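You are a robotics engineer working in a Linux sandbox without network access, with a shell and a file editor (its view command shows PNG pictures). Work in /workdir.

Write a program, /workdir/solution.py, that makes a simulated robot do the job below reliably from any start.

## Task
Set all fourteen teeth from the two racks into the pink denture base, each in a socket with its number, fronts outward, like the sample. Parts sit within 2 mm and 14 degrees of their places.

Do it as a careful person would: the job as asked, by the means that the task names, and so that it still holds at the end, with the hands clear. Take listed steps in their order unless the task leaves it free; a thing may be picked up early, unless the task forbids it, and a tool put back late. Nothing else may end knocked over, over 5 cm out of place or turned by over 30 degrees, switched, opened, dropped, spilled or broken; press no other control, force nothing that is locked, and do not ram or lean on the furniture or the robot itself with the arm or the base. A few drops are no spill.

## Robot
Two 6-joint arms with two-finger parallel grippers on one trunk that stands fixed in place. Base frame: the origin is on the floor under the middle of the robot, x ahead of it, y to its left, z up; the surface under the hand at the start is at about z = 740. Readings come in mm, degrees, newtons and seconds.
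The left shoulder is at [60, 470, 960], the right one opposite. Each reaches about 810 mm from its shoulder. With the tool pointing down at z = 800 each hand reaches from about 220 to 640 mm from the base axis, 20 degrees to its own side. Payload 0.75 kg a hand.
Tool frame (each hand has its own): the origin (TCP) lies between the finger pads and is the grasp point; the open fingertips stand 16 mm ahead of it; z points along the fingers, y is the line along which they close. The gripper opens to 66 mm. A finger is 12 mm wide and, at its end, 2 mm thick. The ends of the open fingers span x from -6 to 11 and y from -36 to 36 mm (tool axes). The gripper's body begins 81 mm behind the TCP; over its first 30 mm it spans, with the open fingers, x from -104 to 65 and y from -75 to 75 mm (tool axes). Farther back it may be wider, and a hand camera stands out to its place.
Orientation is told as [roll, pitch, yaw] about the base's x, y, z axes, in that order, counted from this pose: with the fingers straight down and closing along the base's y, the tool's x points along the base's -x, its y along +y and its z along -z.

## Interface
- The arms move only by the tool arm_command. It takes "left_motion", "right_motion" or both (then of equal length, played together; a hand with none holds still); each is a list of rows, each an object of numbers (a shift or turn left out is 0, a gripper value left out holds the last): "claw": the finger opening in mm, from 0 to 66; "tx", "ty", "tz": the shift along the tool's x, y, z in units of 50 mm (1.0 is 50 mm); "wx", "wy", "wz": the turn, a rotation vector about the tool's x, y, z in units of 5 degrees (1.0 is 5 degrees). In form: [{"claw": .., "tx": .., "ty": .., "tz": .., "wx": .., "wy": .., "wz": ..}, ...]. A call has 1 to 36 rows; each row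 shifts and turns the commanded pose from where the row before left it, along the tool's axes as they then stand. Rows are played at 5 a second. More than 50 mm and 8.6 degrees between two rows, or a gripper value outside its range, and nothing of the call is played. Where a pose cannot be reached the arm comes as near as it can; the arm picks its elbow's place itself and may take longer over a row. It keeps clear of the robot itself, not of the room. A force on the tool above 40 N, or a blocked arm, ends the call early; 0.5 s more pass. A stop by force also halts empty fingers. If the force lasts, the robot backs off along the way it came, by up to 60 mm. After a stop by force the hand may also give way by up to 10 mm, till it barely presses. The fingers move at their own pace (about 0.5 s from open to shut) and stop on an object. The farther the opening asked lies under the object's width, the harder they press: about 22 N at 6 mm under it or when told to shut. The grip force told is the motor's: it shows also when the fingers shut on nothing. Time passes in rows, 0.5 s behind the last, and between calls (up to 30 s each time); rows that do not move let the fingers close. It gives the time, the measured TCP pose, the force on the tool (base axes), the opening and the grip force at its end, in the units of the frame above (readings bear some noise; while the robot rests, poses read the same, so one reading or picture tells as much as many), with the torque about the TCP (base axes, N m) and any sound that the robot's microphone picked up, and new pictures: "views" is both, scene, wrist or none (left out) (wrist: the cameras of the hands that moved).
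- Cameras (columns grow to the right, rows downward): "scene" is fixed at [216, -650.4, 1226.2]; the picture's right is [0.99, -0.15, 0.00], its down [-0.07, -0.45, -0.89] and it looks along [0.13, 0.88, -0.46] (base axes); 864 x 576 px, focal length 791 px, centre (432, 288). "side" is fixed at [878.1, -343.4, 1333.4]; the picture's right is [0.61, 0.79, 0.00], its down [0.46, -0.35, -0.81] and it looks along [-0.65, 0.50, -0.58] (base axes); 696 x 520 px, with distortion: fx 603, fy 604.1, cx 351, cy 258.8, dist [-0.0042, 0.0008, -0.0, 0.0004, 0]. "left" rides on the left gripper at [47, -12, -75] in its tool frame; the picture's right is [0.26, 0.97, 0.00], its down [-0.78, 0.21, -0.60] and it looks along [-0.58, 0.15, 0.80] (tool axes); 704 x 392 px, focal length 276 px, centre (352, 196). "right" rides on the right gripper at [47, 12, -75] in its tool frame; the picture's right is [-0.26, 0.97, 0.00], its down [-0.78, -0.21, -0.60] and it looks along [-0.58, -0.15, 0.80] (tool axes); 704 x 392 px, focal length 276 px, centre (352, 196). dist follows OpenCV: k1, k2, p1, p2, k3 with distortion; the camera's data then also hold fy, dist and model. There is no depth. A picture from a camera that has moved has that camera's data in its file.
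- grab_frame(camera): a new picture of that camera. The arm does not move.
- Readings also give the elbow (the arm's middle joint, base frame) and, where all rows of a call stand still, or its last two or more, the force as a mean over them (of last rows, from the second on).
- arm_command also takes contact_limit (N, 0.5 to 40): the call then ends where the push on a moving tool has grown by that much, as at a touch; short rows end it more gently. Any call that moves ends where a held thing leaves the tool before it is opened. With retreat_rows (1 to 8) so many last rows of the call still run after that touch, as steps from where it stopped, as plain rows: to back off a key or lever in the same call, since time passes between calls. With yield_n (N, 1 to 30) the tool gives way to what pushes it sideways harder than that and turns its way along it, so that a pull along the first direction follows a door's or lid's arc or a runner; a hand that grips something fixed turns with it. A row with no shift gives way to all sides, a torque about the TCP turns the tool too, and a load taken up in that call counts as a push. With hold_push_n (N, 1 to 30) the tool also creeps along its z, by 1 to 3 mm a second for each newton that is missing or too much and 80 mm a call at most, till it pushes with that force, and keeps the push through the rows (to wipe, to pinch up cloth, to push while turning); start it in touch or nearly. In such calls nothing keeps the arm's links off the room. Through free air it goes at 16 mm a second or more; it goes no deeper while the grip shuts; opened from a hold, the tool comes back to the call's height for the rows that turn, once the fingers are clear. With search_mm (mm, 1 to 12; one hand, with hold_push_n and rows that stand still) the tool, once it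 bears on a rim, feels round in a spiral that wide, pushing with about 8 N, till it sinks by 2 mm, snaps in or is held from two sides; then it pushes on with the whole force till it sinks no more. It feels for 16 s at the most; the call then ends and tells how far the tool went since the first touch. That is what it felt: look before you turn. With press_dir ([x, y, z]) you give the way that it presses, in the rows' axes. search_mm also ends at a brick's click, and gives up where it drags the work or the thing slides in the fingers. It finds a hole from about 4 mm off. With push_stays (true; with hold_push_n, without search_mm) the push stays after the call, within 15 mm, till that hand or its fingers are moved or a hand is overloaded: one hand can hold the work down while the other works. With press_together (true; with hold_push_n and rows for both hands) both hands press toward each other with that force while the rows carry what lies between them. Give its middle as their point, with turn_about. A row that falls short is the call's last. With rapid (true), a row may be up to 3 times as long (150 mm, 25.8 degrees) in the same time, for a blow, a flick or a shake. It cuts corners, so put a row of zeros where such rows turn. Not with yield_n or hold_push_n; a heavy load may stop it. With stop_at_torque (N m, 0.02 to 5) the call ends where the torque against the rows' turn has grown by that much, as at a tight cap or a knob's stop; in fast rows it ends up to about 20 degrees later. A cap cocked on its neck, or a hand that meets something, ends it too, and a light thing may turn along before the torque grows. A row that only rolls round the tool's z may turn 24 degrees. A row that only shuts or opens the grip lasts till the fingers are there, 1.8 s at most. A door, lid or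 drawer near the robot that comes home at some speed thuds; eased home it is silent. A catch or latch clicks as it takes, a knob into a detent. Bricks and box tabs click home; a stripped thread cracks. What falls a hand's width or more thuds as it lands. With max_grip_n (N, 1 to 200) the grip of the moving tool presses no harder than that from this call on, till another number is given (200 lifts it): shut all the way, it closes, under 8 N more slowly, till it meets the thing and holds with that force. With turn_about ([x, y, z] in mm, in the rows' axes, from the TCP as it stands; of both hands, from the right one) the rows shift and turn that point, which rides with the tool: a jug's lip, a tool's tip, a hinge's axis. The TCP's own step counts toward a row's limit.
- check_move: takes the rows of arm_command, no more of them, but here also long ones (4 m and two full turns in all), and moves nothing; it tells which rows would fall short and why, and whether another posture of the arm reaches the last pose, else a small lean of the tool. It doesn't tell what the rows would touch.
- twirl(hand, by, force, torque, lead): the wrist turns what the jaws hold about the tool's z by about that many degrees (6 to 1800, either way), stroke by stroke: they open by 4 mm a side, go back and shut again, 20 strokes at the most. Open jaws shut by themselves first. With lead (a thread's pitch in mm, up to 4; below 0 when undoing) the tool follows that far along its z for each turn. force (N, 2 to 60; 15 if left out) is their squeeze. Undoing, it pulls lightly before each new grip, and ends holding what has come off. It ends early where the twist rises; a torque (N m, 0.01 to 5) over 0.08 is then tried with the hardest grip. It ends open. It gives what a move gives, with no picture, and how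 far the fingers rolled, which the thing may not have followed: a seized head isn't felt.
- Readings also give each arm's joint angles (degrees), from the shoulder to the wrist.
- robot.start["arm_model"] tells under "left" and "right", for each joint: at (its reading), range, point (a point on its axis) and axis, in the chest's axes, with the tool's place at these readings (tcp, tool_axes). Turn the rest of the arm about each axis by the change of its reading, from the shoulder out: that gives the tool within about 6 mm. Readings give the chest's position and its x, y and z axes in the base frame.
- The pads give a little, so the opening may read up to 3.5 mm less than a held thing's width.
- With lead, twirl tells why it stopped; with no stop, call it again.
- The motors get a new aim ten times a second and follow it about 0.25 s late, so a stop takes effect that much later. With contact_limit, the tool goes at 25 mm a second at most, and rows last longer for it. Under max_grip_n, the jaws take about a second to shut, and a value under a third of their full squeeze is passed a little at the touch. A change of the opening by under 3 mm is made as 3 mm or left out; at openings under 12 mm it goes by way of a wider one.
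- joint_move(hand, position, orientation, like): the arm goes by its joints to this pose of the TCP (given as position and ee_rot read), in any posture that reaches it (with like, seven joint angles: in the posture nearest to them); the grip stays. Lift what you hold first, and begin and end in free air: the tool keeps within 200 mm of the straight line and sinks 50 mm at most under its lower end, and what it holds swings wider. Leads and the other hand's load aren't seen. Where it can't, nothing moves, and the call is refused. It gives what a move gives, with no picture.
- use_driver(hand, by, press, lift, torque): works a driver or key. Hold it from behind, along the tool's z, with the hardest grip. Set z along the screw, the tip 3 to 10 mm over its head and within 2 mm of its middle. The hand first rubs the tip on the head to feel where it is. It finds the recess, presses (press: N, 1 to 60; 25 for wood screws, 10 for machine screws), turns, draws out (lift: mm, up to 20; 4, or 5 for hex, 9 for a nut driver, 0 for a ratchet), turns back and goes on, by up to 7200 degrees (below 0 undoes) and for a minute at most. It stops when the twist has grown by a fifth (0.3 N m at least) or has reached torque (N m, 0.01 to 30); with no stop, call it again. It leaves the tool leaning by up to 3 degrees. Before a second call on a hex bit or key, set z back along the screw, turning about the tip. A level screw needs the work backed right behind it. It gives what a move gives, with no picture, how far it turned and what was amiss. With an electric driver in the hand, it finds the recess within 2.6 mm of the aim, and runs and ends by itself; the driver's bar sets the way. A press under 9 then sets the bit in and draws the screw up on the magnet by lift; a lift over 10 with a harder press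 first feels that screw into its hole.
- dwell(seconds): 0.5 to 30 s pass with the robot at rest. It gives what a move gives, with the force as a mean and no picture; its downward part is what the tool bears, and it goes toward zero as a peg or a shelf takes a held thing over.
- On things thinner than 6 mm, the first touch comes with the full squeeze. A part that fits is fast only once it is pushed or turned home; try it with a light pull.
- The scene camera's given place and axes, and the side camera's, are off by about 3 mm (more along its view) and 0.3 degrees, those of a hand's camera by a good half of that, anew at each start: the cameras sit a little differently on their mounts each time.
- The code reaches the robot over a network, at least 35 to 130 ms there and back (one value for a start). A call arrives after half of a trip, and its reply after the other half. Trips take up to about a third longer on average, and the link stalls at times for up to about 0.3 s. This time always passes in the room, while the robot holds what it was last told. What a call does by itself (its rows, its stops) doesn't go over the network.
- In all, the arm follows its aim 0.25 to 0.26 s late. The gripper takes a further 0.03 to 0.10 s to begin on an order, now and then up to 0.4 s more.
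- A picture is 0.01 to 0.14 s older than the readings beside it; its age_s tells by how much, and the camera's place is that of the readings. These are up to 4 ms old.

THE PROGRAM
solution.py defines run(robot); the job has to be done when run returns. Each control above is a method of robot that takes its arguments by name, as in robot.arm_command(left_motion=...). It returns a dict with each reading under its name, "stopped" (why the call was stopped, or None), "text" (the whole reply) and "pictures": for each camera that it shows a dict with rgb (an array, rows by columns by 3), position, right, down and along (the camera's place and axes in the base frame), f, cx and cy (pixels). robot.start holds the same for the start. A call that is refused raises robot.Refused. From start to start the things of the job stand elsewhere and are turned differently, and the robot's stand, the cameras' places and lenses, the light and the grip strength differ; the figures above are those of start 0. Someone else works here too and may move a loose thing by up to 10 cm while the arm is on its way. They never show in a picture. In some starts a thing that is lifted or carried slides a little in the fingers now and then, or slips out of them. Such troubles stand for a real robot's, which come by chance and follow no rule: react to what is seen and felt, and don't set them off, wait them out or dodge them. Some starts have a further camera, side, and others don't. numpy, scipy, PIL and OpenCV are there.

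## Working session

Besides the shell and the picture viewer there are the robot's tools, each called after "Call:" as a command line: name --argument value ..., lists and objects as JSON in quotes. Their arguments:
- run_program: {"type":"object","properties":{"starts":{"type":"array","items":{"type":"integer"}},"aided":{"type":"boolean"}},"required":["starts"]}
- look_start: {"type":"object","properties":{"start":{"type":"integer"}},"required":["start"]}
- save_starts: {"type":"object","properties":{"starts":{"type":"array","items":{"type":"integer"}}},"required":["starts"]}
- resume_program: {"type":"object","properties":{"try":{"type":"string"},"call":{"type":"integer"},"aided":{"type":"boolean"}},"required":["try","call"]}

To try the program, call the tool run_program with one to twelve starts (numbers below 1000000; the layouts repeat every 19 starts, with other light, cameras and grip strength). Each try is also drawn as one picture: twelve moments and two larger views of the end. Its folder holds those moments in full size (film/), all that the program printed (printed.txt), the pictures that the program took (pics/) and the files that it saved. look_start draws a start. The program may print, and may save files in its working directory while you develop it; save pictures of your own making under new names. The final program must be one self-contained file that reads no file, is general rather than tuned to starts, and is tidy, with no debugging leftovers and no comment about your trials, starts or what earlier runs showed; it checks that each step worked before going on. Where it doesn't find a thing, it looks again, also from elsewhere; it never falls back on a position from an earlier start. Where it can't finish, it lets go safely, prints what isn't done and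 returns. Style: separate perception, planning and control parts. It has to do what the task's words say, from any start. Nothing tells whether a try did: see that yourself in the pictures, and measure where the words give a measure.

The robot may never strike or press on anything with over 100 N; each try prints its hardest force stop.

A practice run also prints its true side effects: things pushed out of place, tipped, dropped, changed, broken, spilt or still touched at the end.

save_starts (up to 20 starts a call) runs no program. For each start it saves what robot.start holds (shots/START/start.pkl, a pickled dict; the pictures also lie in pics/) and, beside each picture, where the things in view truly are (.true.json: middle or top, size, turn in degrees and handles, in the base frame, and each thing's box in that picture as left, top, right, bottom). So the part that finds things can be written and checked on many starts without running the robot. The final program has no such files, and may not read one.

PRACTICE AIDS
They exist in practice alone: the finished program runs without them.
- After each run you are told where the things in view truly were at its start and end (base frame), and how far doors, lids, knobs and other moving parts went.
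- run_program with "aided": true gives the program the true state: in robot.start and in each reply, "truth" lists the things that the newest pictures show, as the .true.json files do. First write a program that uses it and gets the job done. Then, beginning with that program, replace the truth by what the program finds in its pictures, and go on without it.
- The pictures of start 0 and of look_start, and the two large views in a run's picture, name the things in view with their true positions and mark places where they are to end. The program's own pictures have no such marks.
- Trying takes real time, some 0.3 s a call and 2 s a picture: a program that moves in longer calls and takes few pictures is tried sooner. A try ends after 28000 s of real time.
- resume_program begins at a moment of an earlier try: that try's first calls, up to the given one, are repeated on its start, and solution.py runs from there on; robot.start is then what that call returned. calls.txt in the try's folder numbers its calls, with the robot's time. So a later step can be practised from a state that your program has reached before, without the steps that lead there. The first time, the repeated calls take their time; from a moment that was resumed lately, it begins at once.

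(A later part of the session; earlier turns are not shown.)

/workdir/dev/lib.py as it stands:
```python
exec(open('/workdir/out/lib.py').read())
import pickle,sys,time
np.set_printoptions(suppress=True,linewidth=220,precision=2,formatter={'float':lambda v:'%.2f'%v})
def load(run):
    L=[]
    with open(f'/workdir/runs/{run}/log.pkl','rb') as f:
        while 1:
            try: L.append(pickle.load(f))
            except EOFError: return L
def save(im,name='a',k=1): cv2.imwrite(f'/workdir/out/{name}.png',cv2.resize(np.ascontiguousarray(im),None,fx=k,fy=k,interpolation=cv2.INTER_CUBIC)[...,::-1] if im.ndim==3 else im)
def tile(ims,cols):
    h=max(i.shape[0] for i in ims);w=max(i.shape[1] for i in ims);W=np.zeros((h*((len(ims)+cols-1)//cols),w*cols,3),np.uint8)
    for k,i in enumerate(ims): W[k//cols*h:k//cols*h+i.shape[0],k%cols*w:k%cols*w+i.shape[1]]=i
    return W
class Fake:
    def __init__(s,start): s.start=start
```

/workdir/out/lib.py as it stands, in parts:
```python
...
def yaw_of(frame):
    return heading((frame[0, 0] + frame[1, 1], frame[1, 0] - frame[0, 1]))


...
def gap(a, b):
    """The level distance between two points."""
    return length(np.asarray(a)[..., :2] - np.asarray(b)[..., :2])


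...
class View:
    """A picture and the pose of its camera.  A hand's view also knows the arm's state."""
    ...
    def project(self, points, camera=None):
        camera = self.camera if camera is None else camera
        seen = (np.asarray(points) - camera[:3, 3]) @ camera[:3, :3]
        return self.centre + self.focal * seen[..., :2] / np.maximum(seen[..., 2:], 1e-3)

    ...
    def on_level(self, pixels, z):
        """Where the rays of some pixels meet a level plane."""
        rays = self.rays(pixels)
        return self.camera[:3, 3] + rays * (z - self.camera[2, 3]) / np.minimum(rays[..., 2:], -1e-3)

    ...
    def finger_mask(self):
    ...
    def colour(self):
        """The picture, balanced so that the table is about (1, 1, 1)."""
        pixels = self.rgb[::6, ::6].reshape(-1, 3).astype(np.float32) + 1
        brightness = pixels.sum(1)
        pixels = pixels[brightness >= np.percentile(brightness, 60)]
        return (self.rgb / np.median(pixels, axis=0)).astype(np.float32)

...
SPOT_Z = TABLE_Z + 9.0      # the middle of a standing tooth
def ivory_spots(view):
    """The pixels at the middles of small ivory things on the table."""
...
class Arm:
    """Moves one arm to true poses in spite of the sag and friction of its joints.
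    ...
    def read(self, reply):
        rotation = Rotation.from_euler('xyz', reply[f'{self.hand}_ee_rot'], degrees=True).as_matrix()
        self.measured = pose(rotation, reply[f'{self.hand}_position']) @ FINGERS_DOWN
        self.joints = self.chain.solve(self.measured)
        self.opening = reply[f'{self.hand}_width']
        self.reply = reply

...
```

```bash
cd /workdir; cat > dev/c2.py <<'E'
exec(open('dev/lib.py').read())
# crop dataset
import glob
for run in sys.argv[1:]:
    L=load(run);d=pickle.load(open(f'runs/{run}/d.pkl','rb'));r=Fake(L[0]);A={h:Arm(r,h) for h in('left','right')}
    for h in A: A[h].calibration.values,A[h].calibration.nominal_mount=d['cal'][h]
    G={}
    for e in d['D']:
        v=View(L[e['n']]['pictures'][e['hand']],A[e['hand']].calibration,e['joints'],e['opening']);G.setdefault(tuple(e['truth']['centre']),(e['truth'],[]))[1].append(v)
    out=[]
    for t,V in G.values():
        c=np.array(t['centre'],float);P=[v.on_level(ivory_spots(v),SPOT_Z) for v in V];P=np.vstack(P);P=P[gap(P,c)<9];p=np.median(P,0)
        W=[]
        for v in V:
            u=np.round(v.project(p)).astype(int);x0,y0=np.clip(u-48,0,v.size-96);pic=dict(rgb=v.rgb[y0:y0+96,x0:x0+96].copy(),f=v.focal,cx=v.centre[0]+.5-x0,cy=v.centre[1]+.5-y0,position=v.camera[:3,3],right=v.camera[:3,0],down=v.camera[:3,1],along=v.camera[:3,2])
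            W.append(dict(pic=pic,colour=v.colour[y0:y0+96,x0:x0+96].copy(),mask=v.finger_mask[y0:y0+96,x0:x0+96].copy()))
        out.append(dict(truth=t,p=p,W=W,run=run,dyaw=yaw_of(d['base'])-L[0]['truth'][0]['yaw']))
    pickle.dump(out,open(f'out/crops_{run}.pkl','wb'));print(run,[(o['truth']['name'],len(o['W'])) for o in out])
E
python3 dev/c2.py 009_start0 009_start8 009_start12; cat > dev/c3.py <<'E'
exec(open('dev/lib.py').read())
ims=[]
for run,names in(('009_start0',('lateral incisor','molar')),('009_start8',('central incisor','canine','molar')),('009_start12',('premolar','molar'))):
    D=pickle.load(open(f'out/crops_{run}.pkl','rb'))
    for n in names:
        o=[o for o in D if o['truth']['name']==n and len(o['W'])==7][0];ims+=[(w['colour'][20:76,20:76]*200).clip(0,255).astype(np.uint8) for w in o['W']]
save(tile(ims,7),k=3.6)
E
python3 dev/c3.py
```

```text
009_start0 [('canine', 7), ('premolar', 6), ('premolar', 6), ('molar', 6), ('molar', 7), ('canine', 7), ('premolar', 7), ('molar', 6), ('central incisor', 6), ('lateral incisor', 7), ('lateral incisor', 7), ('premolar', 6), ('molar', 6)]
009_start8 [('central incisor', 6), ('lateral incisor', 6), ('premolar', 7), ('premolar', 6), ('molar', 6), ('lateral incisor', 7), ('premolar', 7), ('molar', 6), ('canine', 6), ('molar', 7), ('central incisor', 6), ('canine', 6), ('premolar', 6), ('molar', 6)]
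009_start12 [('central incisor', 7), ('lateral incisor', 6), ('premolar', 6), ('molar', 6), ('molar', 7), ('central incisor', 7), ('canine', 7), ('premolar', 7), ('lateral incisor', 7), ('canine', 6), ('premolar', 6), ('premolar', 7), ('molar', 6), ('molar', 7)]Traceback (most recent call last):
  File "/workdir/dev/c3.py", line 6, in <module>
    o=[o for o in D if o['truth']['name']==n and len(o['W'])==7][0];ims+=[(w['colour'][20:76,20:76]*200).clip(0,255).astype(np.uint8) for w in o['W']]
      ~~~~~~~~~~~~~~~~~~~~~~~~~~~~~~~~~~~~~~~~~~~~~~~~~~~~~~~~~~^^^
IndexError: list index out of range
```

View /workdir/out/a.png

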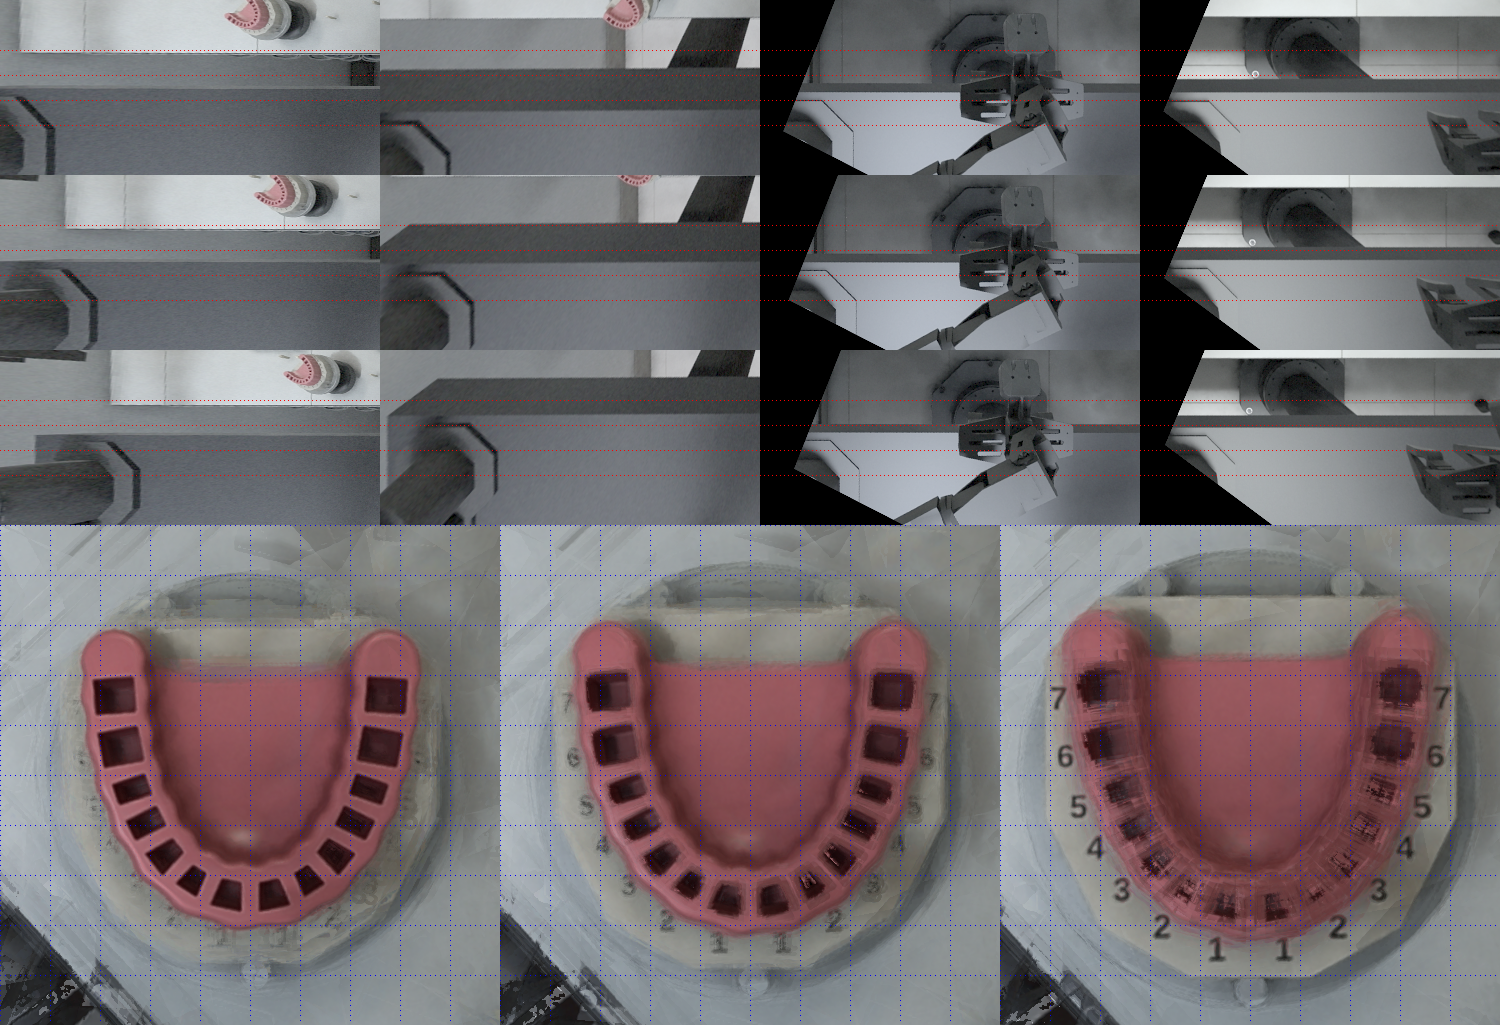

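```bash
cd /workdir; ls -la . src dev out runs; wc -l src/*.py; cat src/a_head.py src/b_parts.py
```

```text
.:
total 80
drwxr-xr-x 10 agent agent  4096 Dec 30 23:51 .
drwxr-xr-x 22 root  root   4096 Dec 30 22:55 ..
drwxr-xr-x  2 agent agent  4096 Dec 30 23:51 __pycache__
drwxr-xr-x  2 agent agent  4096 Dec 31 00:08 dev
drwxr-xr-x  2 agent agent  4096 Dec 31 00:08 out
drwxr-xr-x  2 agent agent  4096 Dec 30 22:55 pics
drwxr-xr-x 15 agent agent  4096 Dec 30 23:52 runs
drwxr-xr-x 21 agent agent  4096 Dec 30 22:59 shots
-rw-r--r--  1 agent agent 39518 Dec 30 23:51 solution.py
drwxr-xr-x  2 agent agent  4096 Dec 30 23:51 src
drwxr-xr-x  3 agent agent  4096 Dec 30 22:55 start0

dev:
total 172
drwxr-xr-x  2 agent agent 4096 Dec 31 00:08 .
drwxr-xr-x 10 agent agent 4096 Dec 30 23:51 ..
-rw-r--r--  1 agent agent  779 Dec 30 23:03 a1.py
-rw-r--r--  1 agent agent  838 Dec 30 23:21 a10.py
-rw-r--r--  1 agent agent 1547 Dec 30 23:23 a11.py
-rw-r--r--  1 agent agent 1039 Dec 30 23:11 a2.py
-rw-r--r--  1 agent agent  313 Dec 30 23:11 a3.py
-rw-r--r--  1 agent agent 1515 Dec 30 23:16 a4.py
-rw-r--r--  1 agent agent 1383 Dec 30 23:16 a5.py
-rw-r--r--  1 agent agent  895 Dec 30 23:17 a6.py
-rw-r--r--  1 agent agent 1272 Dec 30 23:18 a7.py
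-rw-r--r--  1 agent agent 1481 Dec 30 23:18 a8.py
-rw-r--r--  1 agent agent 3038 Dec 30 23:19 a9.py
-rw-r--r--  1 agent agent 3418 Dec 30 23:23 a9b.py
-rw-r--r--  1 agent agent 2797 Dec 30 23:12 arm.py
-rw-r--r--  1 agent agent  587 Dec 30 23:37 b1.py
-rw-r--r--  1 agent agent 2323 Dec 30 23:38 b2.py
-rw-r--r--  1 agent agent  997 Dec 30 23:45 b3.py
-rw-r--r--  1 agent agent 1625 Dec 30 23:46 b4.py
-rw-r--r--  1 agent agent 3928 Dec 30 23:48 b5.py
-rw-r--r--  1 agent agent 1093 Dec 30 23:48 b6.py
-rw-r--r--  1 agent agent 1460 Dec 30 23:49 b7.py
-rw-r--r--  1 agent agent 4272 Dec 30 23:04 base.py
-rw-r--r--  1 agent agent 3072 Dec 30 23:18 bs.py
-rwxr-xr-x  1 agent agent  324 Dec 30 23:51 build.sh
-rw-r--r--  1 agent agent  848 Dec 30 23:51 c1.py
-rw-r--r--  1 agent agent 1287 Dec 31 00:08 c2.py
-rw-r--r--  1 agent agent  442 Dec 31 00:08 c3.py
-rw-r--r--  1 agent agent 1540 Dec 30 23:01 e1.py
-rw-r--r--  1 agent agent 1246 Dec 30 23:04 e2.py
-rw-r--r--  1 agent agent 1722 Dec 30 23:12 e3.py
-rw-r--r--  1 agent agent  995 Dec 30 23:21 e4.py
-rw-r--r--  1 agent agent 3866 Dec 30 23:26 e5.py
-rw-r--r--  1 agent agent 1541 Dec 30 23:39 e6.py
-rw-r--r--  1 agent agent 1159 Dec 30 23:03 kin.py
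-rw-r--r--  1 agent agent  830 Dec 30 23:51 lib.py
-rwxr-xr-x  1 agent agent  109 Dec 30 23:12 mk.sh
-rw-r--r--  1 agent agent  656 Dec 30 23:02 mont.py
-rw-r--r--  1 agent agent  878 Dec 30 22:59 summ.py
-rw-r--r--  1 agent agent 1918 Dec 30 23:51 t1.py
-rw-r--r--  1 agent agent 1170 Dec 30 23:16 v.py
-rw-r--r--  1 agent agent 1449 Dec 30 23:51 wrap.py

out:
total 88776
drwxr-xr-x  2 agent agent     4096 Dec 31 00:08 .
drwxr-xr-x 10 agent agent     4096 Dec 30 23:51 ..
-rw-r--r--  1 agent agent  1970243 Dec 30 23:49 a.png
-rw-r--r--  1 agent agent 37683088 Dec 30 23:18 basefit.pkl
-rw-r--r--  1 agent agent    29909 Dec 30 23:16 cal.pkl
-rw-r--r--  1 agent agent    12236 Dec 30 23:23 cal7.pkl
-rw-r--r--  1 agent agent     1549 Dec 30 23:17 calx.pkl
-rw-r--r--  1 agent agent 12426916 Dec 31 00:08 crops_009_start0.pkl
-rw-r--r--  1 agent agent 13610356 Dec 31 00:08 crops_009_start12.pkl
-rw-r--r--  1 agent agent 13018751 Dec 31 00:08 crops_009_start8.pkl
-rw-r--r--  1 agent agent    45104 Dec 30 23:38 lay.pkl
-rw-r--r--  1 agent agent    36151 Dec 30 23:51 lib.py
-rw-r--r--  1 agent agent  3745639 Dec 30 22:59 m0.png
-rw-r--r--  1 agent agent  3647185 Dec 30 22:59 m12.png
-rw-r--r--  1 agent agent   570385 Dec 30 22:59 m18.png
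-rw-r--r--  1 agent agent  4070285 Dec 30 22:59 m6.png

runs:
total 60
drwxr-xr-x 15 agent agent 4096 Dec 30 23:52 .
drwxr-xr-x 10 agent agent 4096 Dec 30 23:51 ..
drwxr-xr-x  3 agent agent 4096 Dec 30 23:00 002_start1
drwxr-xr-x  4 agent agent 4096 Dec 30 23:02 003_start0
drwxr-xr-x  4 agent agent 4096 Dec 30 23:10 004_start0
drwxr-xr-x  4 agent agent 4096 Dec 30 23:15 005_start0
drwxr-xr-x  4 agent agent 4096 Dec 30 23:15 005_start6
drwxr-xr-x  4 agent agent 4096 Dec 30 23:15 005_start7
drwxr-xr-x  4 agent agent 4096 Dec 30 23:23 006_start7
drwxr-xr-x  4 agent agent 4096 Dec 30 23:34 007_start0
drwxr-xr-x  4 agent agent 4096 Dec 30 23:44 008_start0
drwxr-xr-x  4 agent agent 4096 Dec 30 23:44 008_start7
drwxr-xr-x  4 agent agent 4096 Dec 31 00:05 009_start0
drwxr-xr-x  4 agent agent 4096 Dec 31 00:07 009_start12
drwxr-xr-x  4 agent agent 4096 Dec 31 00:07 009_start8

src:
total 60
drwxr-xr-x  2 agent agent 4096 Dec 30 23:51 .
drwxr-xr-x 10 agent agent 4096 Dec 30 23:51 ..
-rw-r--r--  1 agent agent 5366 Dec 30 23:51 a_head.py
-rw-r--r--  1 agent agent 2396 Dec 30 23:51 b_parts.py
-rw-r--r--  1 agent agent 9153 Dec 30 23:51 c_view.py
-rw-r--r--  1 agent agent 4807 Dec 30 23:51 d_base.py
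-rw-r--r--  1 agent agent 2474 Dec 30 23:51 e_spot.py
-rw-r--r--  1 agent agent 6761 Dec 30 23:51 m_arm.py
-rw-r--r--  1 agent agent 5194 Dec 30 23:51 n_survey.py
  152 src/a_head.py
   62 src/b_parts.py
  198 src/c_view.py
  102 src/d_base.py
   46 src/e_spot.py
  134 src/m_arm.py
  116 src/n_survey.py
  810 total
"""Set fourteen teeth into the numbered sockets of the pink denture base.

Each arm first calibrates its joints and hand camera against its own fingers, the base and
the teeth.  Every tooth is then recognised by fitting shape models to close views, taken by
the crown, measured again in the fingers, lowered into its socket and checked there.

Units are millimetres and degrees.  A pose is a 4 x 4 matrix.
"""
from dataclasses import dataclass, field
from functools import cached_property

import cv2
import numpy as np
from scipy import ndimage
from scipy.optimize import least_squares, linear_sum_assignment
from scipy.spatial.transform import Rotation

# ======================================================================================
# Geometry
# ======================================================================================

UP = np.array([0.0, 0.0, 1.0])


def pose(rotation=np.eye(3), position=(0, 0, 0)):
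    result = np.eye(4)
    result[:3, :3], result[:3, 3] = rotation, position
    return result


def shift(x, y, z):
    return pose(position=(x, y, z))


def turn(axis, degrees):
    """The pose, or for an array of angles the poses, of a turn about 'x', 'y' or 'z'."""
    angle = np.radians(degrees)
    a, b = {'x': (1, 2), 'y': (2, 0), 'z': (0, 1)}[axis]
    result = np.tile(np.eye(4), np.shape(angle) + (1, 1))
    result[..., a, a] = result[..., b, b] = np.cos(angle)
    result[..., b, a] = np.sin(angle)
    result[..., a, b] = -np.sin(angle)
    return result


def motion(step):
    """The pose of a shift step[:3] with the rotation vector step[3:]."""
    return pose(cv2.Rodrigues(np.radians(np.asarray(step[3:], float)))[0], step[:3])


def step_of(change):
    """The inverse of motion()."""
    return np.r_[change[:3, 3], Rotation.from_matrix(change[:3, :3]).as_rotvec(degrees=True)]


def inverse(frame):
    return pose(frame[:3, :3].T, -frame[:3, 3] @ frame[:3, :3])


def carry(frame, points):
    """Points given in a frame, seen from outside it."""
    return np.asarray(points) @ frame[:3, :3].T + frame[:3, 3]


def standing(x, y, z, yaw):
    return shift(x, y, z) @ turn('z', yaw)


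def heading(vector):
    return np.degrees(np.arctan2(vector[1], vector[0]))


def yaw_of(frame):
    return heading((frame[0, 0] + frame[1, 1], frame[1, 0] - frame[0, 1]))


def tilt_of(frame):
    return np.degrees(np.arccos(np.clip(frame[2, 2], -1, 1)))


def wrap(degrees):
    return (degrees + 180) % 360 - 180


def length(vectors):
    return np.linalg.norm(vectors, axis=-1)


def unit(vectors):
    return vectors / np.maximum(length(vectors), 1e-9)[..., None]


def gap(a, b):
    """The level distance between two points."""
    return length(np.asarray(a)[..., :2] - np.asarray(b)[..., :2])


FINGERS_DOWN = turn('y', 180)


class Chain:
    """One arm's links.  Joints: azimuth, shoulder, elbow, forearm roll, wrist pitch, spin."""

    AXES = 'zyyzyz'
    LOWEST = np.array([-120, -70, 20, -100, 16, -171])
    HIGHEST = np.array([120, 79, 150, 100, 120, 171])

    def __init__(self, model, chest):
        points = np.array(model['point'])
        shoulder, elbow, wrist = points[1], points[3], points[5]
        self.shoulder = shoulder + chest
        self.upper, self.fore = length(elbow - shoulder), length(wrist - elbow)
        self.hand = length(np.array(model['tcp']) - wrist)

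    def frames(self, joints):
        """The frames behind the six joints, then the tool's; joints may be an array of rows."""
        frame, frames = shift(*self.shoulder), []
        for index, link in enumerate((0, self.upper, self.fore, 0, 0, self.hand)):
            frames.append(frame @ turn(self.AXES[index], joints[..., index]))
            frame = frames[-1] @ shift(0, 0, link)
        return frames + [frame]

    def tool(self, joints):
        return self.frames(joints)[-1]

    def jacobian(self, joints, point):
        """How far a point of the tool moves for each degree of each joint: (..., joint, xyz)."""
        *frames, tool = self.frames(joints)
        place = tool[..., :3, :3] @ point + tool[..., :3, 3]
        swings = [np.cross(frame[..., :3, 'xyz'.index(axis)], place - frame[..., :3, 3])
                  for frame, axis in zip(frames, self.AXES)]
        return np.radians(np.stack(swings, axis=-2))

    def levers(self, joints):
        """The lever of the gripper's weight about each joint."""
        return -np.degrees(self.jacobian(joints, np.array([0.0, 0.0, -100.0]))[..., 2])

    def solve(self, tool):
        """The joints for a tool pose; beyond reach, those of the stretched arm."""
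        wrist = tool[:3, 3] - self.hand * tool[:3, 2] - self.shoulder
        cosine = (wrist @ wrist - self.upper ** 2 - self.fore ** 2) / (2 * self.upper * self.fore)
        elbow = np.arccos(np.clip(cosine, -1, 1))
        shoulder = (np.arctan2(length(wrist[:2]), wrist[2])
                    - np.arctan2(self.fore * np.sin(elbow), self.upper + self.fore * np.cos(elbow)))
        arm = np.array([heading(wrist), np.degrees(shoulder), np.degrees(elbow)])
        rest = (turn('z', arm[0]) @ turn('y', arm[1] + arm[2]))[:3, :3].T @ tool[:3, :3]
        return np.r_[arm, heading(rest[:2, 2]), tilt_of(rest), heading((-rest[2, 0], rest[2, 1]))]

    def allows(self, joints, margin=0.0):
        return bool(np.all((joints > self.LOWEST + margin) & (joints < self.HIGHEST - margin)))


# ======================================================================================
# Shapes of the parts
# ======================================================================================

TABLE_Z = 740.0
BASE_HEIGHT = 64.0      # from the table to the rims of the sockets
BASE_RADIUS = 50.0
ROOT_LENGTH = 8.0

# One side of the arch, sockets 1 to 7, in the base's frame (origin level with the rims,
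# front toward -y): x, y, yaw, depth, width at the front and at the back, kind of tooth.
SOCKET_TABLE = (
    (4.33, -23.79, 11.8, 5.66, 6.45, 3.73, 'central incisor'),
    (11.51, -20.85, 33.0, 4.99, 5.01, 2.95, 'lateral incisor'),
    (16.90, -15.87, 51.1, 6.22, 5.55, 3.45, 'canine'),
    (20.88, -9.47, 63.5, 6.83, 4.31, 4.31, 'premolar'),
    (23.70, -2.74, 70.9, 6.83, 4.31, 4.31, 'premolar'),
    (25.91, 5.77, 79.5, 8.05, 7.10, 7.10, 'molar'),
    (27.14, 15.98, 85.6, 8.05, 7.10, 7.10, 'molar'),
)
GUM_WIDTH = 13.5
GUM_END = (27.5, 23.0)

# One finger, in the tool's frame with y counted from its gripping edge: three corners of the
# tip, then the same three edges further back.
FINGER = np.array([[9.21, 0.0, 15.71], [9.21, 1.54, 15.71], [-0.68, 0.0, 15.71],
                   [14.62, 2.31, -10.0], [14.62, 11.98, -10.0], [-9.48, 2.31, -10.0]])
FINGERTIP = np.array([4.3, 0.0, 15.7])      # the middle between the two tips
WIDE_OPEN = 66.0


def finger_corners(opening, side):
    return (FINGER + [0, opening / 2, 0]) * [1, side, 1]


@dataclass(eq=False)
class Socket:
    name: str
    kind: str
    frame: np.ndarray       # in the base's frame, like the tooth's but level with the rim
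    rim: np.ndarray         # four corners, anticlockwise, in the base's frame

    @property
    def seat(self):
        """The pose of a seated tooth in the base's frame."""
        return self.frame @ shift(0, 0, -ROOT_LENGTH)


def make_sockets():
    """The sockets in their order along the arch."""
    sockets = []
    for side, label in ((-1, 'left'), (1, 'right')):
        for number, (x, y, yaw, depth, front, back, kind) in list(enumerate(SOCKET_TABLE, 1))[::side]:
            frame = standing(side * x, y, 0, side * yaw)
            rim = np.array([[-front, -depth, 0], [front, -depth, 0], [back, depth, 0], [-back, depth, 0]]) / 2
            sockets.append(Socket(f'{number} {label}', kind, frame, carry(frame, rim)))
    return sockets


SOCKETS = make_sockets()
```

```bash
cd /workdir; cat src/c_view.py src/d_base.py src/e_spot.py
```

```text
# ======================================================================================
# Perception: cameras and calibration
# ======================================================================================

def camera_pose(picture):
    axes = np.array([picture['right'], picture['down'], picture['along']], float).T
    return pose(Rotation.from_matrix(axes).as_matrix(), picture['position'])


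class Calibration:
    """Where the tool and its camera truly are when the motors read certain joint angles."""

    # Expected size of: joint offsets, sag under load, shift of the shoulder, slip of the camera.
    SPREAD = np.array([2, 2, 2, 4, 4, 4] + [0.5] * 4 + [7] * 3 + [1.5] * 3 + [0.2] * 3, float)

    def __init__(self, chain, mount):
        self.chain, self.nominal_mount = chain, mount
        self.values = np.zeros(len(self.SPREAD))

    @property
    def mount(self):
        return self.nominal_mount @ motion(self.values[13:])

    def joint_errors(self, joints):
        return self.values[:6] + np.r_[0, self.values[6:10], 0] * self.chain.levers(joints) / 500

    def tool(self, joints):
        return shift(*self.values[10:13]) @ self.chain.tool(joints + self.joint_errors(joints))

    def solve(self, tool):
        joints = self.chain.solve(shift(*-self.values[10:13]) @ tool)
        return joints - self.joint_errors(joints - self.values[:6])


class View:
    """A picture and the pose of its camera.  A hand's view also knows the arm's state."""

    def __init__(self, picture, calibration=None, joints=None, opening=None):
        self.rgb = np.asarray(picture['rgb'])
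        self.focal = picture['f']
        self.centre = np.array([picture['cx'], picture['cy']]) - 0.5
        self.size = np.array(self.rgb.shape[1::-1])
        self.calibration, self.joints, self.opening = calibration, joints, opening
        self.tool, self.camera = None, camera_pose(picture)
        self.relocate()

    def relocate(self):
        """Take up the calibration as it stands now."""
        if self.calibration:
            self.tool = self.calibration.tool(self.joints)
            self.camera = self.tool @ self.calibration.mount

    def project(self, points, camera=None):
        camera = self.camera if camera is None else camera
        seen = (np.asarray(points) - camera[:3, 3]) @ camera[:3, :3]
        return self.centre + self.focal * seen[..., :2] / np.maximum(seen[..., 2:], 1e-3)

    def rays(self, pixels):
        slopes = (np.asarray(pixels) - self.centre) / self.focal
        return unit(np.concatenate([slopes, np.ones_like(slopes[..., :1])], -1) @ self.camera[:3, :3].T)

    def on_level(self, pixels, z):
        """Where the rays of some pixels meet a level plane."""
        rays = self.rays(pixels)
        return self.camera[:3, 3] + rays * (z - self.camera[2, 3]) / np.minimum(rays[..., 2:], -1e-3)

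    def scale_at(self, point):
        """Pixels for one millimetre at a point."""
        return self.focal / max((point - self.camera[:3, 3]) @ self.camera[:3, 2], 1.0)

    def shows(self, points, border=4):
        """Whether points are in the picture and not behind the hand's own fingers."""
        pixels = self.project(points)
        inside = np.all((pixels > border) & (pixels < self.size - border - 1), axis=-1)
        column, row = np.moveaxis(np.clip(pixels, 0, self.size - 1).astype(int), -1, 0)
        return inside & ~self.finger_mask[row, column]

    @cached_property
    def finger_mask(self):
        mask = np.zeros(self.rgb.shape[:2], np.uint8)
        for side in (1, -1) if self.calibration else ():
            corners = finger_corners(self.opening, side)
            far_ends = corners[3:] + 1.9 * (corners[3:] - corners[:3])
            outline = self.project(np.vstack([corners, far_ends]), self.calibration.mount)
            cv2.fillConvexPoly(mask, cv2.convexHull(np.round(outline).astype(np.int32)), 1)
        return cv2.dilate(mask, np.ones((3, 3), np.uint8)) > 0

    @cached_property
    def colour(self):
        """The picture, balanced so that the table is about (1, 1, 1)."""
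        pixels = self.rgb[::6, ::6].reshape(-1, 3).astype(np.float32) + 1
        brightness = pixels.sum(1)
        pixels = pixels[brightness >= np.percentile(brightness, 60)]
        return (self.rgb / np.median(pixels, axis=0)).astype(np.float32)

    @cached_property
    def redness(self):
        smooth = cv2.GaussianBlur(self.colour, (0, 0), 0.6)
        return smooth[..., 0] - smooth[..., 1]

    @cached_property
    def pink(self):
        red, green, blue = np.moveaxis(cv2.GaussianBlur(self.colour, (0, 0), 0.8) + 0.03, -1, 0)
        return (red > 1.3 * green) & (blue > 0.93 * green) & (red > 0.12)

    @cached_property
    def yellowness(self):
        smooth = cv2.GaussianBlur(self.colour, (0, 0), 0.8) + 0.04
        return np.log(smooth[..., 1] / smooth[..., 2])


def sample(image, pixels):
    return ndimage.map_coordinates(image, [pixels[..., 1], pixels[..., 0]], order=1, mode='nearest')


def find_edges(image, pixels, normals, reach, contrast):
    """The steepest rise of an image along each normal: where it is, and whether it is clear."""
    steps = np.arange(-reach - 1, reach + 1.01, 0.25)
    profiles = sample(image, pixels[:, None] + steps[:, None] * normals[:, None])
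    rises, steps = profiles[:, 6:] - profiles[:, :-6], steps[3:-3]
    best = np.clip(rises.argmax(1), 1, len(steps) - 2)
    before, peak, after = (rises[np.arange(len(best)), best + offset] for offset in (-1, 0, 1))
    place = steps[best] + 0.25 * np.clip((before - after) / (2 * (before - 2 * peak + after) - 1e-9), -1, 1)
    return pixels + place[:, None] * normals, (peak > contrast) & (best > 1) & (best < len(steps) - 2)


@dataclass
class Edges:
    """Points of a model, and the edges that they were matched with in a view."""
    view: View
    points: np.ndarray
    pixels: np.ndarray
    normals: np.ndarray

    def errors(self, camera):
        """Distances in pixels, given the camera's pose in the model's frame."""
        return ((self.view.project(self.points, camera) - self.pixels) * self.normals).sum(1)


def finger_edges(view, reach):
    """Match the outline of the fingertips, which are black against whatever lies behind."""
    mount, points, normals = view.calibration.mount, [], []
    for side in (1, -1):
        corners = finger_corners(view.opening, side)
        outline = view.project(corners, mount)
        for a, b in ((1, 4), (0, 2), (2, 5)):
            normal = unit((outline[b] - outline[a])[::-1] * [1, -1])
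            normal *= np.sign(normal @ (outline[a] - outline.mean(0)))
            if ((outline - outline[a]) @ normal).max() < 0.01:
                points.append(corners[a] + np.linspace(0.15, 0.75, 5)[:, None] * (corners[b] - corners[a]))
                normals.append(np.tile(normal, (5, 1)))
    points, normals = np.vstack(points), np.vstack(normals)
    grey = cv2.GaussianBlur(view.colour.mean(2), (0, 0), 0.6)
    pixels, clear = find_edges(grey, view.project(points, mount), normals, reach, 0.15)
    return Edges(view, points[clear], pixels[clear], normals[clear])


def calibrate(fingers, rims, spots, base, marks):
    """Adjust the arms' calibrations, the base's pose and the teeth's places to all that was seen.

    fingers and rims are lists of Edges; spots is a list of (view, indices into marks, pixels).
    Returns the base's pose, the marks and the typical error in pixels.
    """
    views = list(dict.fromkeys([edges.view for edges in fingers + rims] + [spot[0] for spot in spots]))
    arms = list(dict.fromkeys(view.calibration for view in views))
    groups = [[view for view in views if view.calibration is arm] for arm in arms]
    count = len(Calibration.SPREAD)
    free = len(arms) * count

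    def unpack(x):
        for arm, values in zip(arms, x[:free].reshape(-1, count)):
            arm.values = values * Calibration.SPREAD
        return base @ standing(x[free], x[free + 1], 0, x[free + 2]), marks + x[free + 3:].reshape(-1, 3)

    def errors(x):
        new_base, new_marks = unpack(x)
        to_base, cameras, mounts = inverse(new_base), {}, {arm: arm.mount for arm in arms}
        for arm, group in zip(arms, groups):
            cameras.update(zip(group, arm.tool(np.array([view.joints for view in group])) @ mounts[arm]))
        return np.concatenate(
            [edges.errors(mounts[edges.view.calibration]) / 0.4 for edges in fingers]
            + [edges.errors(to_base @ cameras[edges.view]) / 1.2 for edges in rims]
            + [(view.project(new_marks[which], cameras[view]) - pixels).ravel() / 0.5
               for view, which, pixels in spots])

    def cost(x):
        misfit = errors(x)
        return np.r_[misfit / (1 + misfit ** 2 / 4) ** 0.4, x[:free], x[free + 5::3] / 0.7, x[free:] / 50]

    start = np.r_[np.concatenate([arm.values / Calibration.SPREAD for arm in arms]), np.zeros(3 + marks.size)]
    solution = least_squares(cost, start, max_nfev=12).x
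    typical = np.median(np.abs(errors(solution)))
    for view in views:
        view.relocate()
        view.__dict__.pop('finger_mask', None)
    return *unpack(solution), typical


# ======================================================================================
# Perception: the denture base
# ======================================================================================

RIM_Z = TABLE_Z + BASE_HEIGHT


def blobs(mask, smallest):
    """The centres and areas of a mask's connected parts."""
    _, _, stats, centres = cv2.connectedComponentsWithStats(mask.astype(np.uint8))
    big = np.flatnonzero(stats[1:, cv2.CC_STAT_AREA] >= smallest) + 1
    return centres[big], stats[big, cv2.CC_STAT_AREA]


def pink_places(view):
    """Where pink things of about the base's size are, were they as high as the base."""
    places = []
    for centre, area in zip(*blobs(cv2.morphologyEx(view.pink.astype(np.uint8), cv2.MORPH_CLOSE,
                                                    np.ones((5, 5), np.uint8)), 60)):
        place = view.on_level(centre, RIM_Z - 5)
        if 400 < area / view.scale_at(place) ** 2 < 7000:
            places.append(place)
    return places


def draw_base(yaw, scale, half):
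    """How red the base looks from above, at scale pixels to the millimetre."""
    def pixels(points):
        return np.round((carry(turn('z', yaw), points)[:, :2] * scale + half) * 16).astype(np.int32)

    ends = [[side * GUM_END[0], GUM_END[1], 0] for side in (-1, 1)]
    arch = pixels([ends[0]] + [socket.frame[:3, 3] for socket in SOCKETS] + [ends[1]])
    image = np.zeros((2 * half + 1, 2 * half + 1), np.uint8)
    cv2.fillPoly(image, [arch], 220, cv2.LINE_AA, 4)
    cv2.polylines(image, [arch], False, 250, round(GUM_WIDTH * scale) - 1, cv2.LINE_AA, 4)
    cv2.fillPoly(image, [pixels(socket.rim) for socket in SOCKETS], 60, cv2.LINE_AA, 4)
    return image.astype(np.float32)


def match_base(view, near, sizes=(1.0,)):
    """Find the base within a few centimetres of a place: the match's quality and the base's pose.

    sizes are the apparent sizes to try, for a camera whose height is uncertain.
    """
    scale, half, span = 1.5, 66, 115
    xs, ys = np.meshgrid(*2 * [np.arange(-span, span + 1) / scale])
    ground = np.dstack([near[0] + xs, near[1] + ys, np.full(xs.shape, RIM_Z)])
    above = sample(np.clip(view.redness, 0, None), view.project(ground)) * view.shows(ground, 0)

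    def match(yaw, size):
        scores = cv2.matchTemplate(above, draw_base(yaw, scale * size, half), cv2.TM_CCOEFF_NORMED)
        _, score, _, (column, row) = cv2.minMaxLoc(scores)
        return score, yaw, size, ground[row + half, column + half]

    rough = max((match(yaw, 1.0) for yaw in range(0, 360, 8)), key=lambda found: found[0])[1]
    score, yaw, size, place = max((match(yaw, size) for yaw in rough + np.arange(-15, 16, 1.5) for size in sizes),
                                  key=lambda found: found[0])
    eye = view.camera[:3, 3]
    return score, standing(*eye + (place - eye) / size, yaw)


def rim_edges(view, base, sockets, reach, hidden=None):
    """Match the rims of some empty sockets.  hidden(view, points) tells what teeth cover."""
    corners = np.vstack([socket.rim for socket in sockets])
    sides = np.vstack([np.roll(socket.rim, -1, 0) for socket in sockets]) - corners
    points = (corners[:, None] + np.linspace(0.22, 0.78, 4)[:, None] * sides[:, None]).reshape(-1, 3)
    camera = inverse(base) @ view.camera
    pixels = view.project(points, camera)
    along = unit(view.project(points + 0.01 * np.repeat(sides, 4, 0), camera) - pixels)
    outward = along[:, ::-1] * [-1, 1]
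    found, clear = find_edges(view.redness, pixels, outward, reach, 0.035)
    clear &= view.shows(carry(base, points)) & (sample(view.pink, found + outward) > 0.5)
    if hidden:
        clear &= ~hidden(view, carry(base, points))
    return Edges(view, points[clear], found[clear], outward[clear])


def fit_base(views, base, sockets, spread, reaches=(4, 2.5, 1.5, 1.5), hidden=None):
    """Refine the base's pose on the rims of empty sockets.

    spread is how far each of the six coordinates may be off.  Returns the pose and the
    number of rim points that agree with it.
    """
    spread, pivot = np.asarray(spread, float), shift(*np.mean([s.frame[:3, 3] for s in sockets], axis=0))
    x, agreeing = np.zeros(6), 0

    def moved(x):
        return base @ pivot @ motion(x * spread) @ inverse(pivot)

    for reach in reaches:
        matches = [rim_edges(view, moved(x), sockets, reach, hidden) for view in views]

        def cost(x):
            to_base = inverse(moved(x))
            misfit = np.concatenate([edges.errors(to_base @ edges.view.camera) for edges in matches])
            return np.r_[misfit / np.sqrt(1 + (misfit * 4 / reach) ** 2) / 0.4, x]

        result = least_squares(cost, x, max_nfev=10)
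        x, agreeing = result.x, int(np.sum(np.abs(result.fun[:-6]) < 0.75))
    return moved(x), agreeing


# ======================================================================================
# Perception: spotting teeth
# ======================================================================================

SPOT_Z = TABLE_Z + 9.0      # the middle of a standing tooth


def ivory_spots(view):
    """The pixels at the middles of small ivory things on the table."""
    level = np.clip(view.yellowness * 300 + 128, 0, 255).astype(np.uint8)
    excess = view.yellowness - (cv2.medianBlur(level, 61) - 128.0) / 300
    red, green, _ = np.moveaxis(cv2.GaussianBlur(view.colour, (0, 0), 0.8), -1, 0)
    ivory = (excess > 0.06) & (green > 0.17) & (red > 0.95 * green) & (red < 1.25 * green)
    near_pink = cv2.dilate(cv2.erode(view.pink.astype(np.uint8), np.ones((2, 2))), np.ones((19, 19))) > 0
    spots = []
    for centre, area in zip(*blobs(ivory, 8)):
        place = view.on_level(centre, SPOT_Z)
        distance = length(place - view.camera[:3, 3])
        solid = view.scale_at(place) ** 3 * distance / view.focal
        if (distance < view.focal * 1.4 and 18 < area / solid < 230 and view.shows(place, 8)
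                and not near_pink[int(centre[1]), int(centre[0])]):
            spots.append(centre)
    return np.reshape(spots, (-1, 2))


def gather_spots(sightings, radius):
    """Group the spots of several views by their places on the table.

    sightings is a list of (view, pixels).  Returns the groups' places, for each the share of
    the views covering it that saw it, and the (view, group indices, pixels) of each view.
    """
    places = np.vstack([view.on_level(pixels, SPOT_Z) for view, pixels in sightings])
    owner, group, marks = np.repeat(range(len(sightings)), [len(p) for _, p in sightings]), [], []
    group, close = np.full(len(places), -1), gap(places[:, None], places) < radius
    while (support := (close & (group < 0)).sum(1) * (group < 0)).any():
        members = close[support.argmax()] & (group < 0)
        group[members] = len(marks)
        marks.append(np.median(places[members], axis=0))
    marks = np.reshape(marks, (-1, 3))
    chances = sum(view.shows(marks, 8) & (length(marks - view.camera[:3, 3]) < view.focal * 1.2)
                  for view, _ in sightings)
    votes = np.array([len(set(owner[group == index])) for index in range(len(marks))])
    return marks, votes, chances, [(view, group[owner == index], pixels)
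                                   for index, (view, pixels) in enumerate(sightings)]
```

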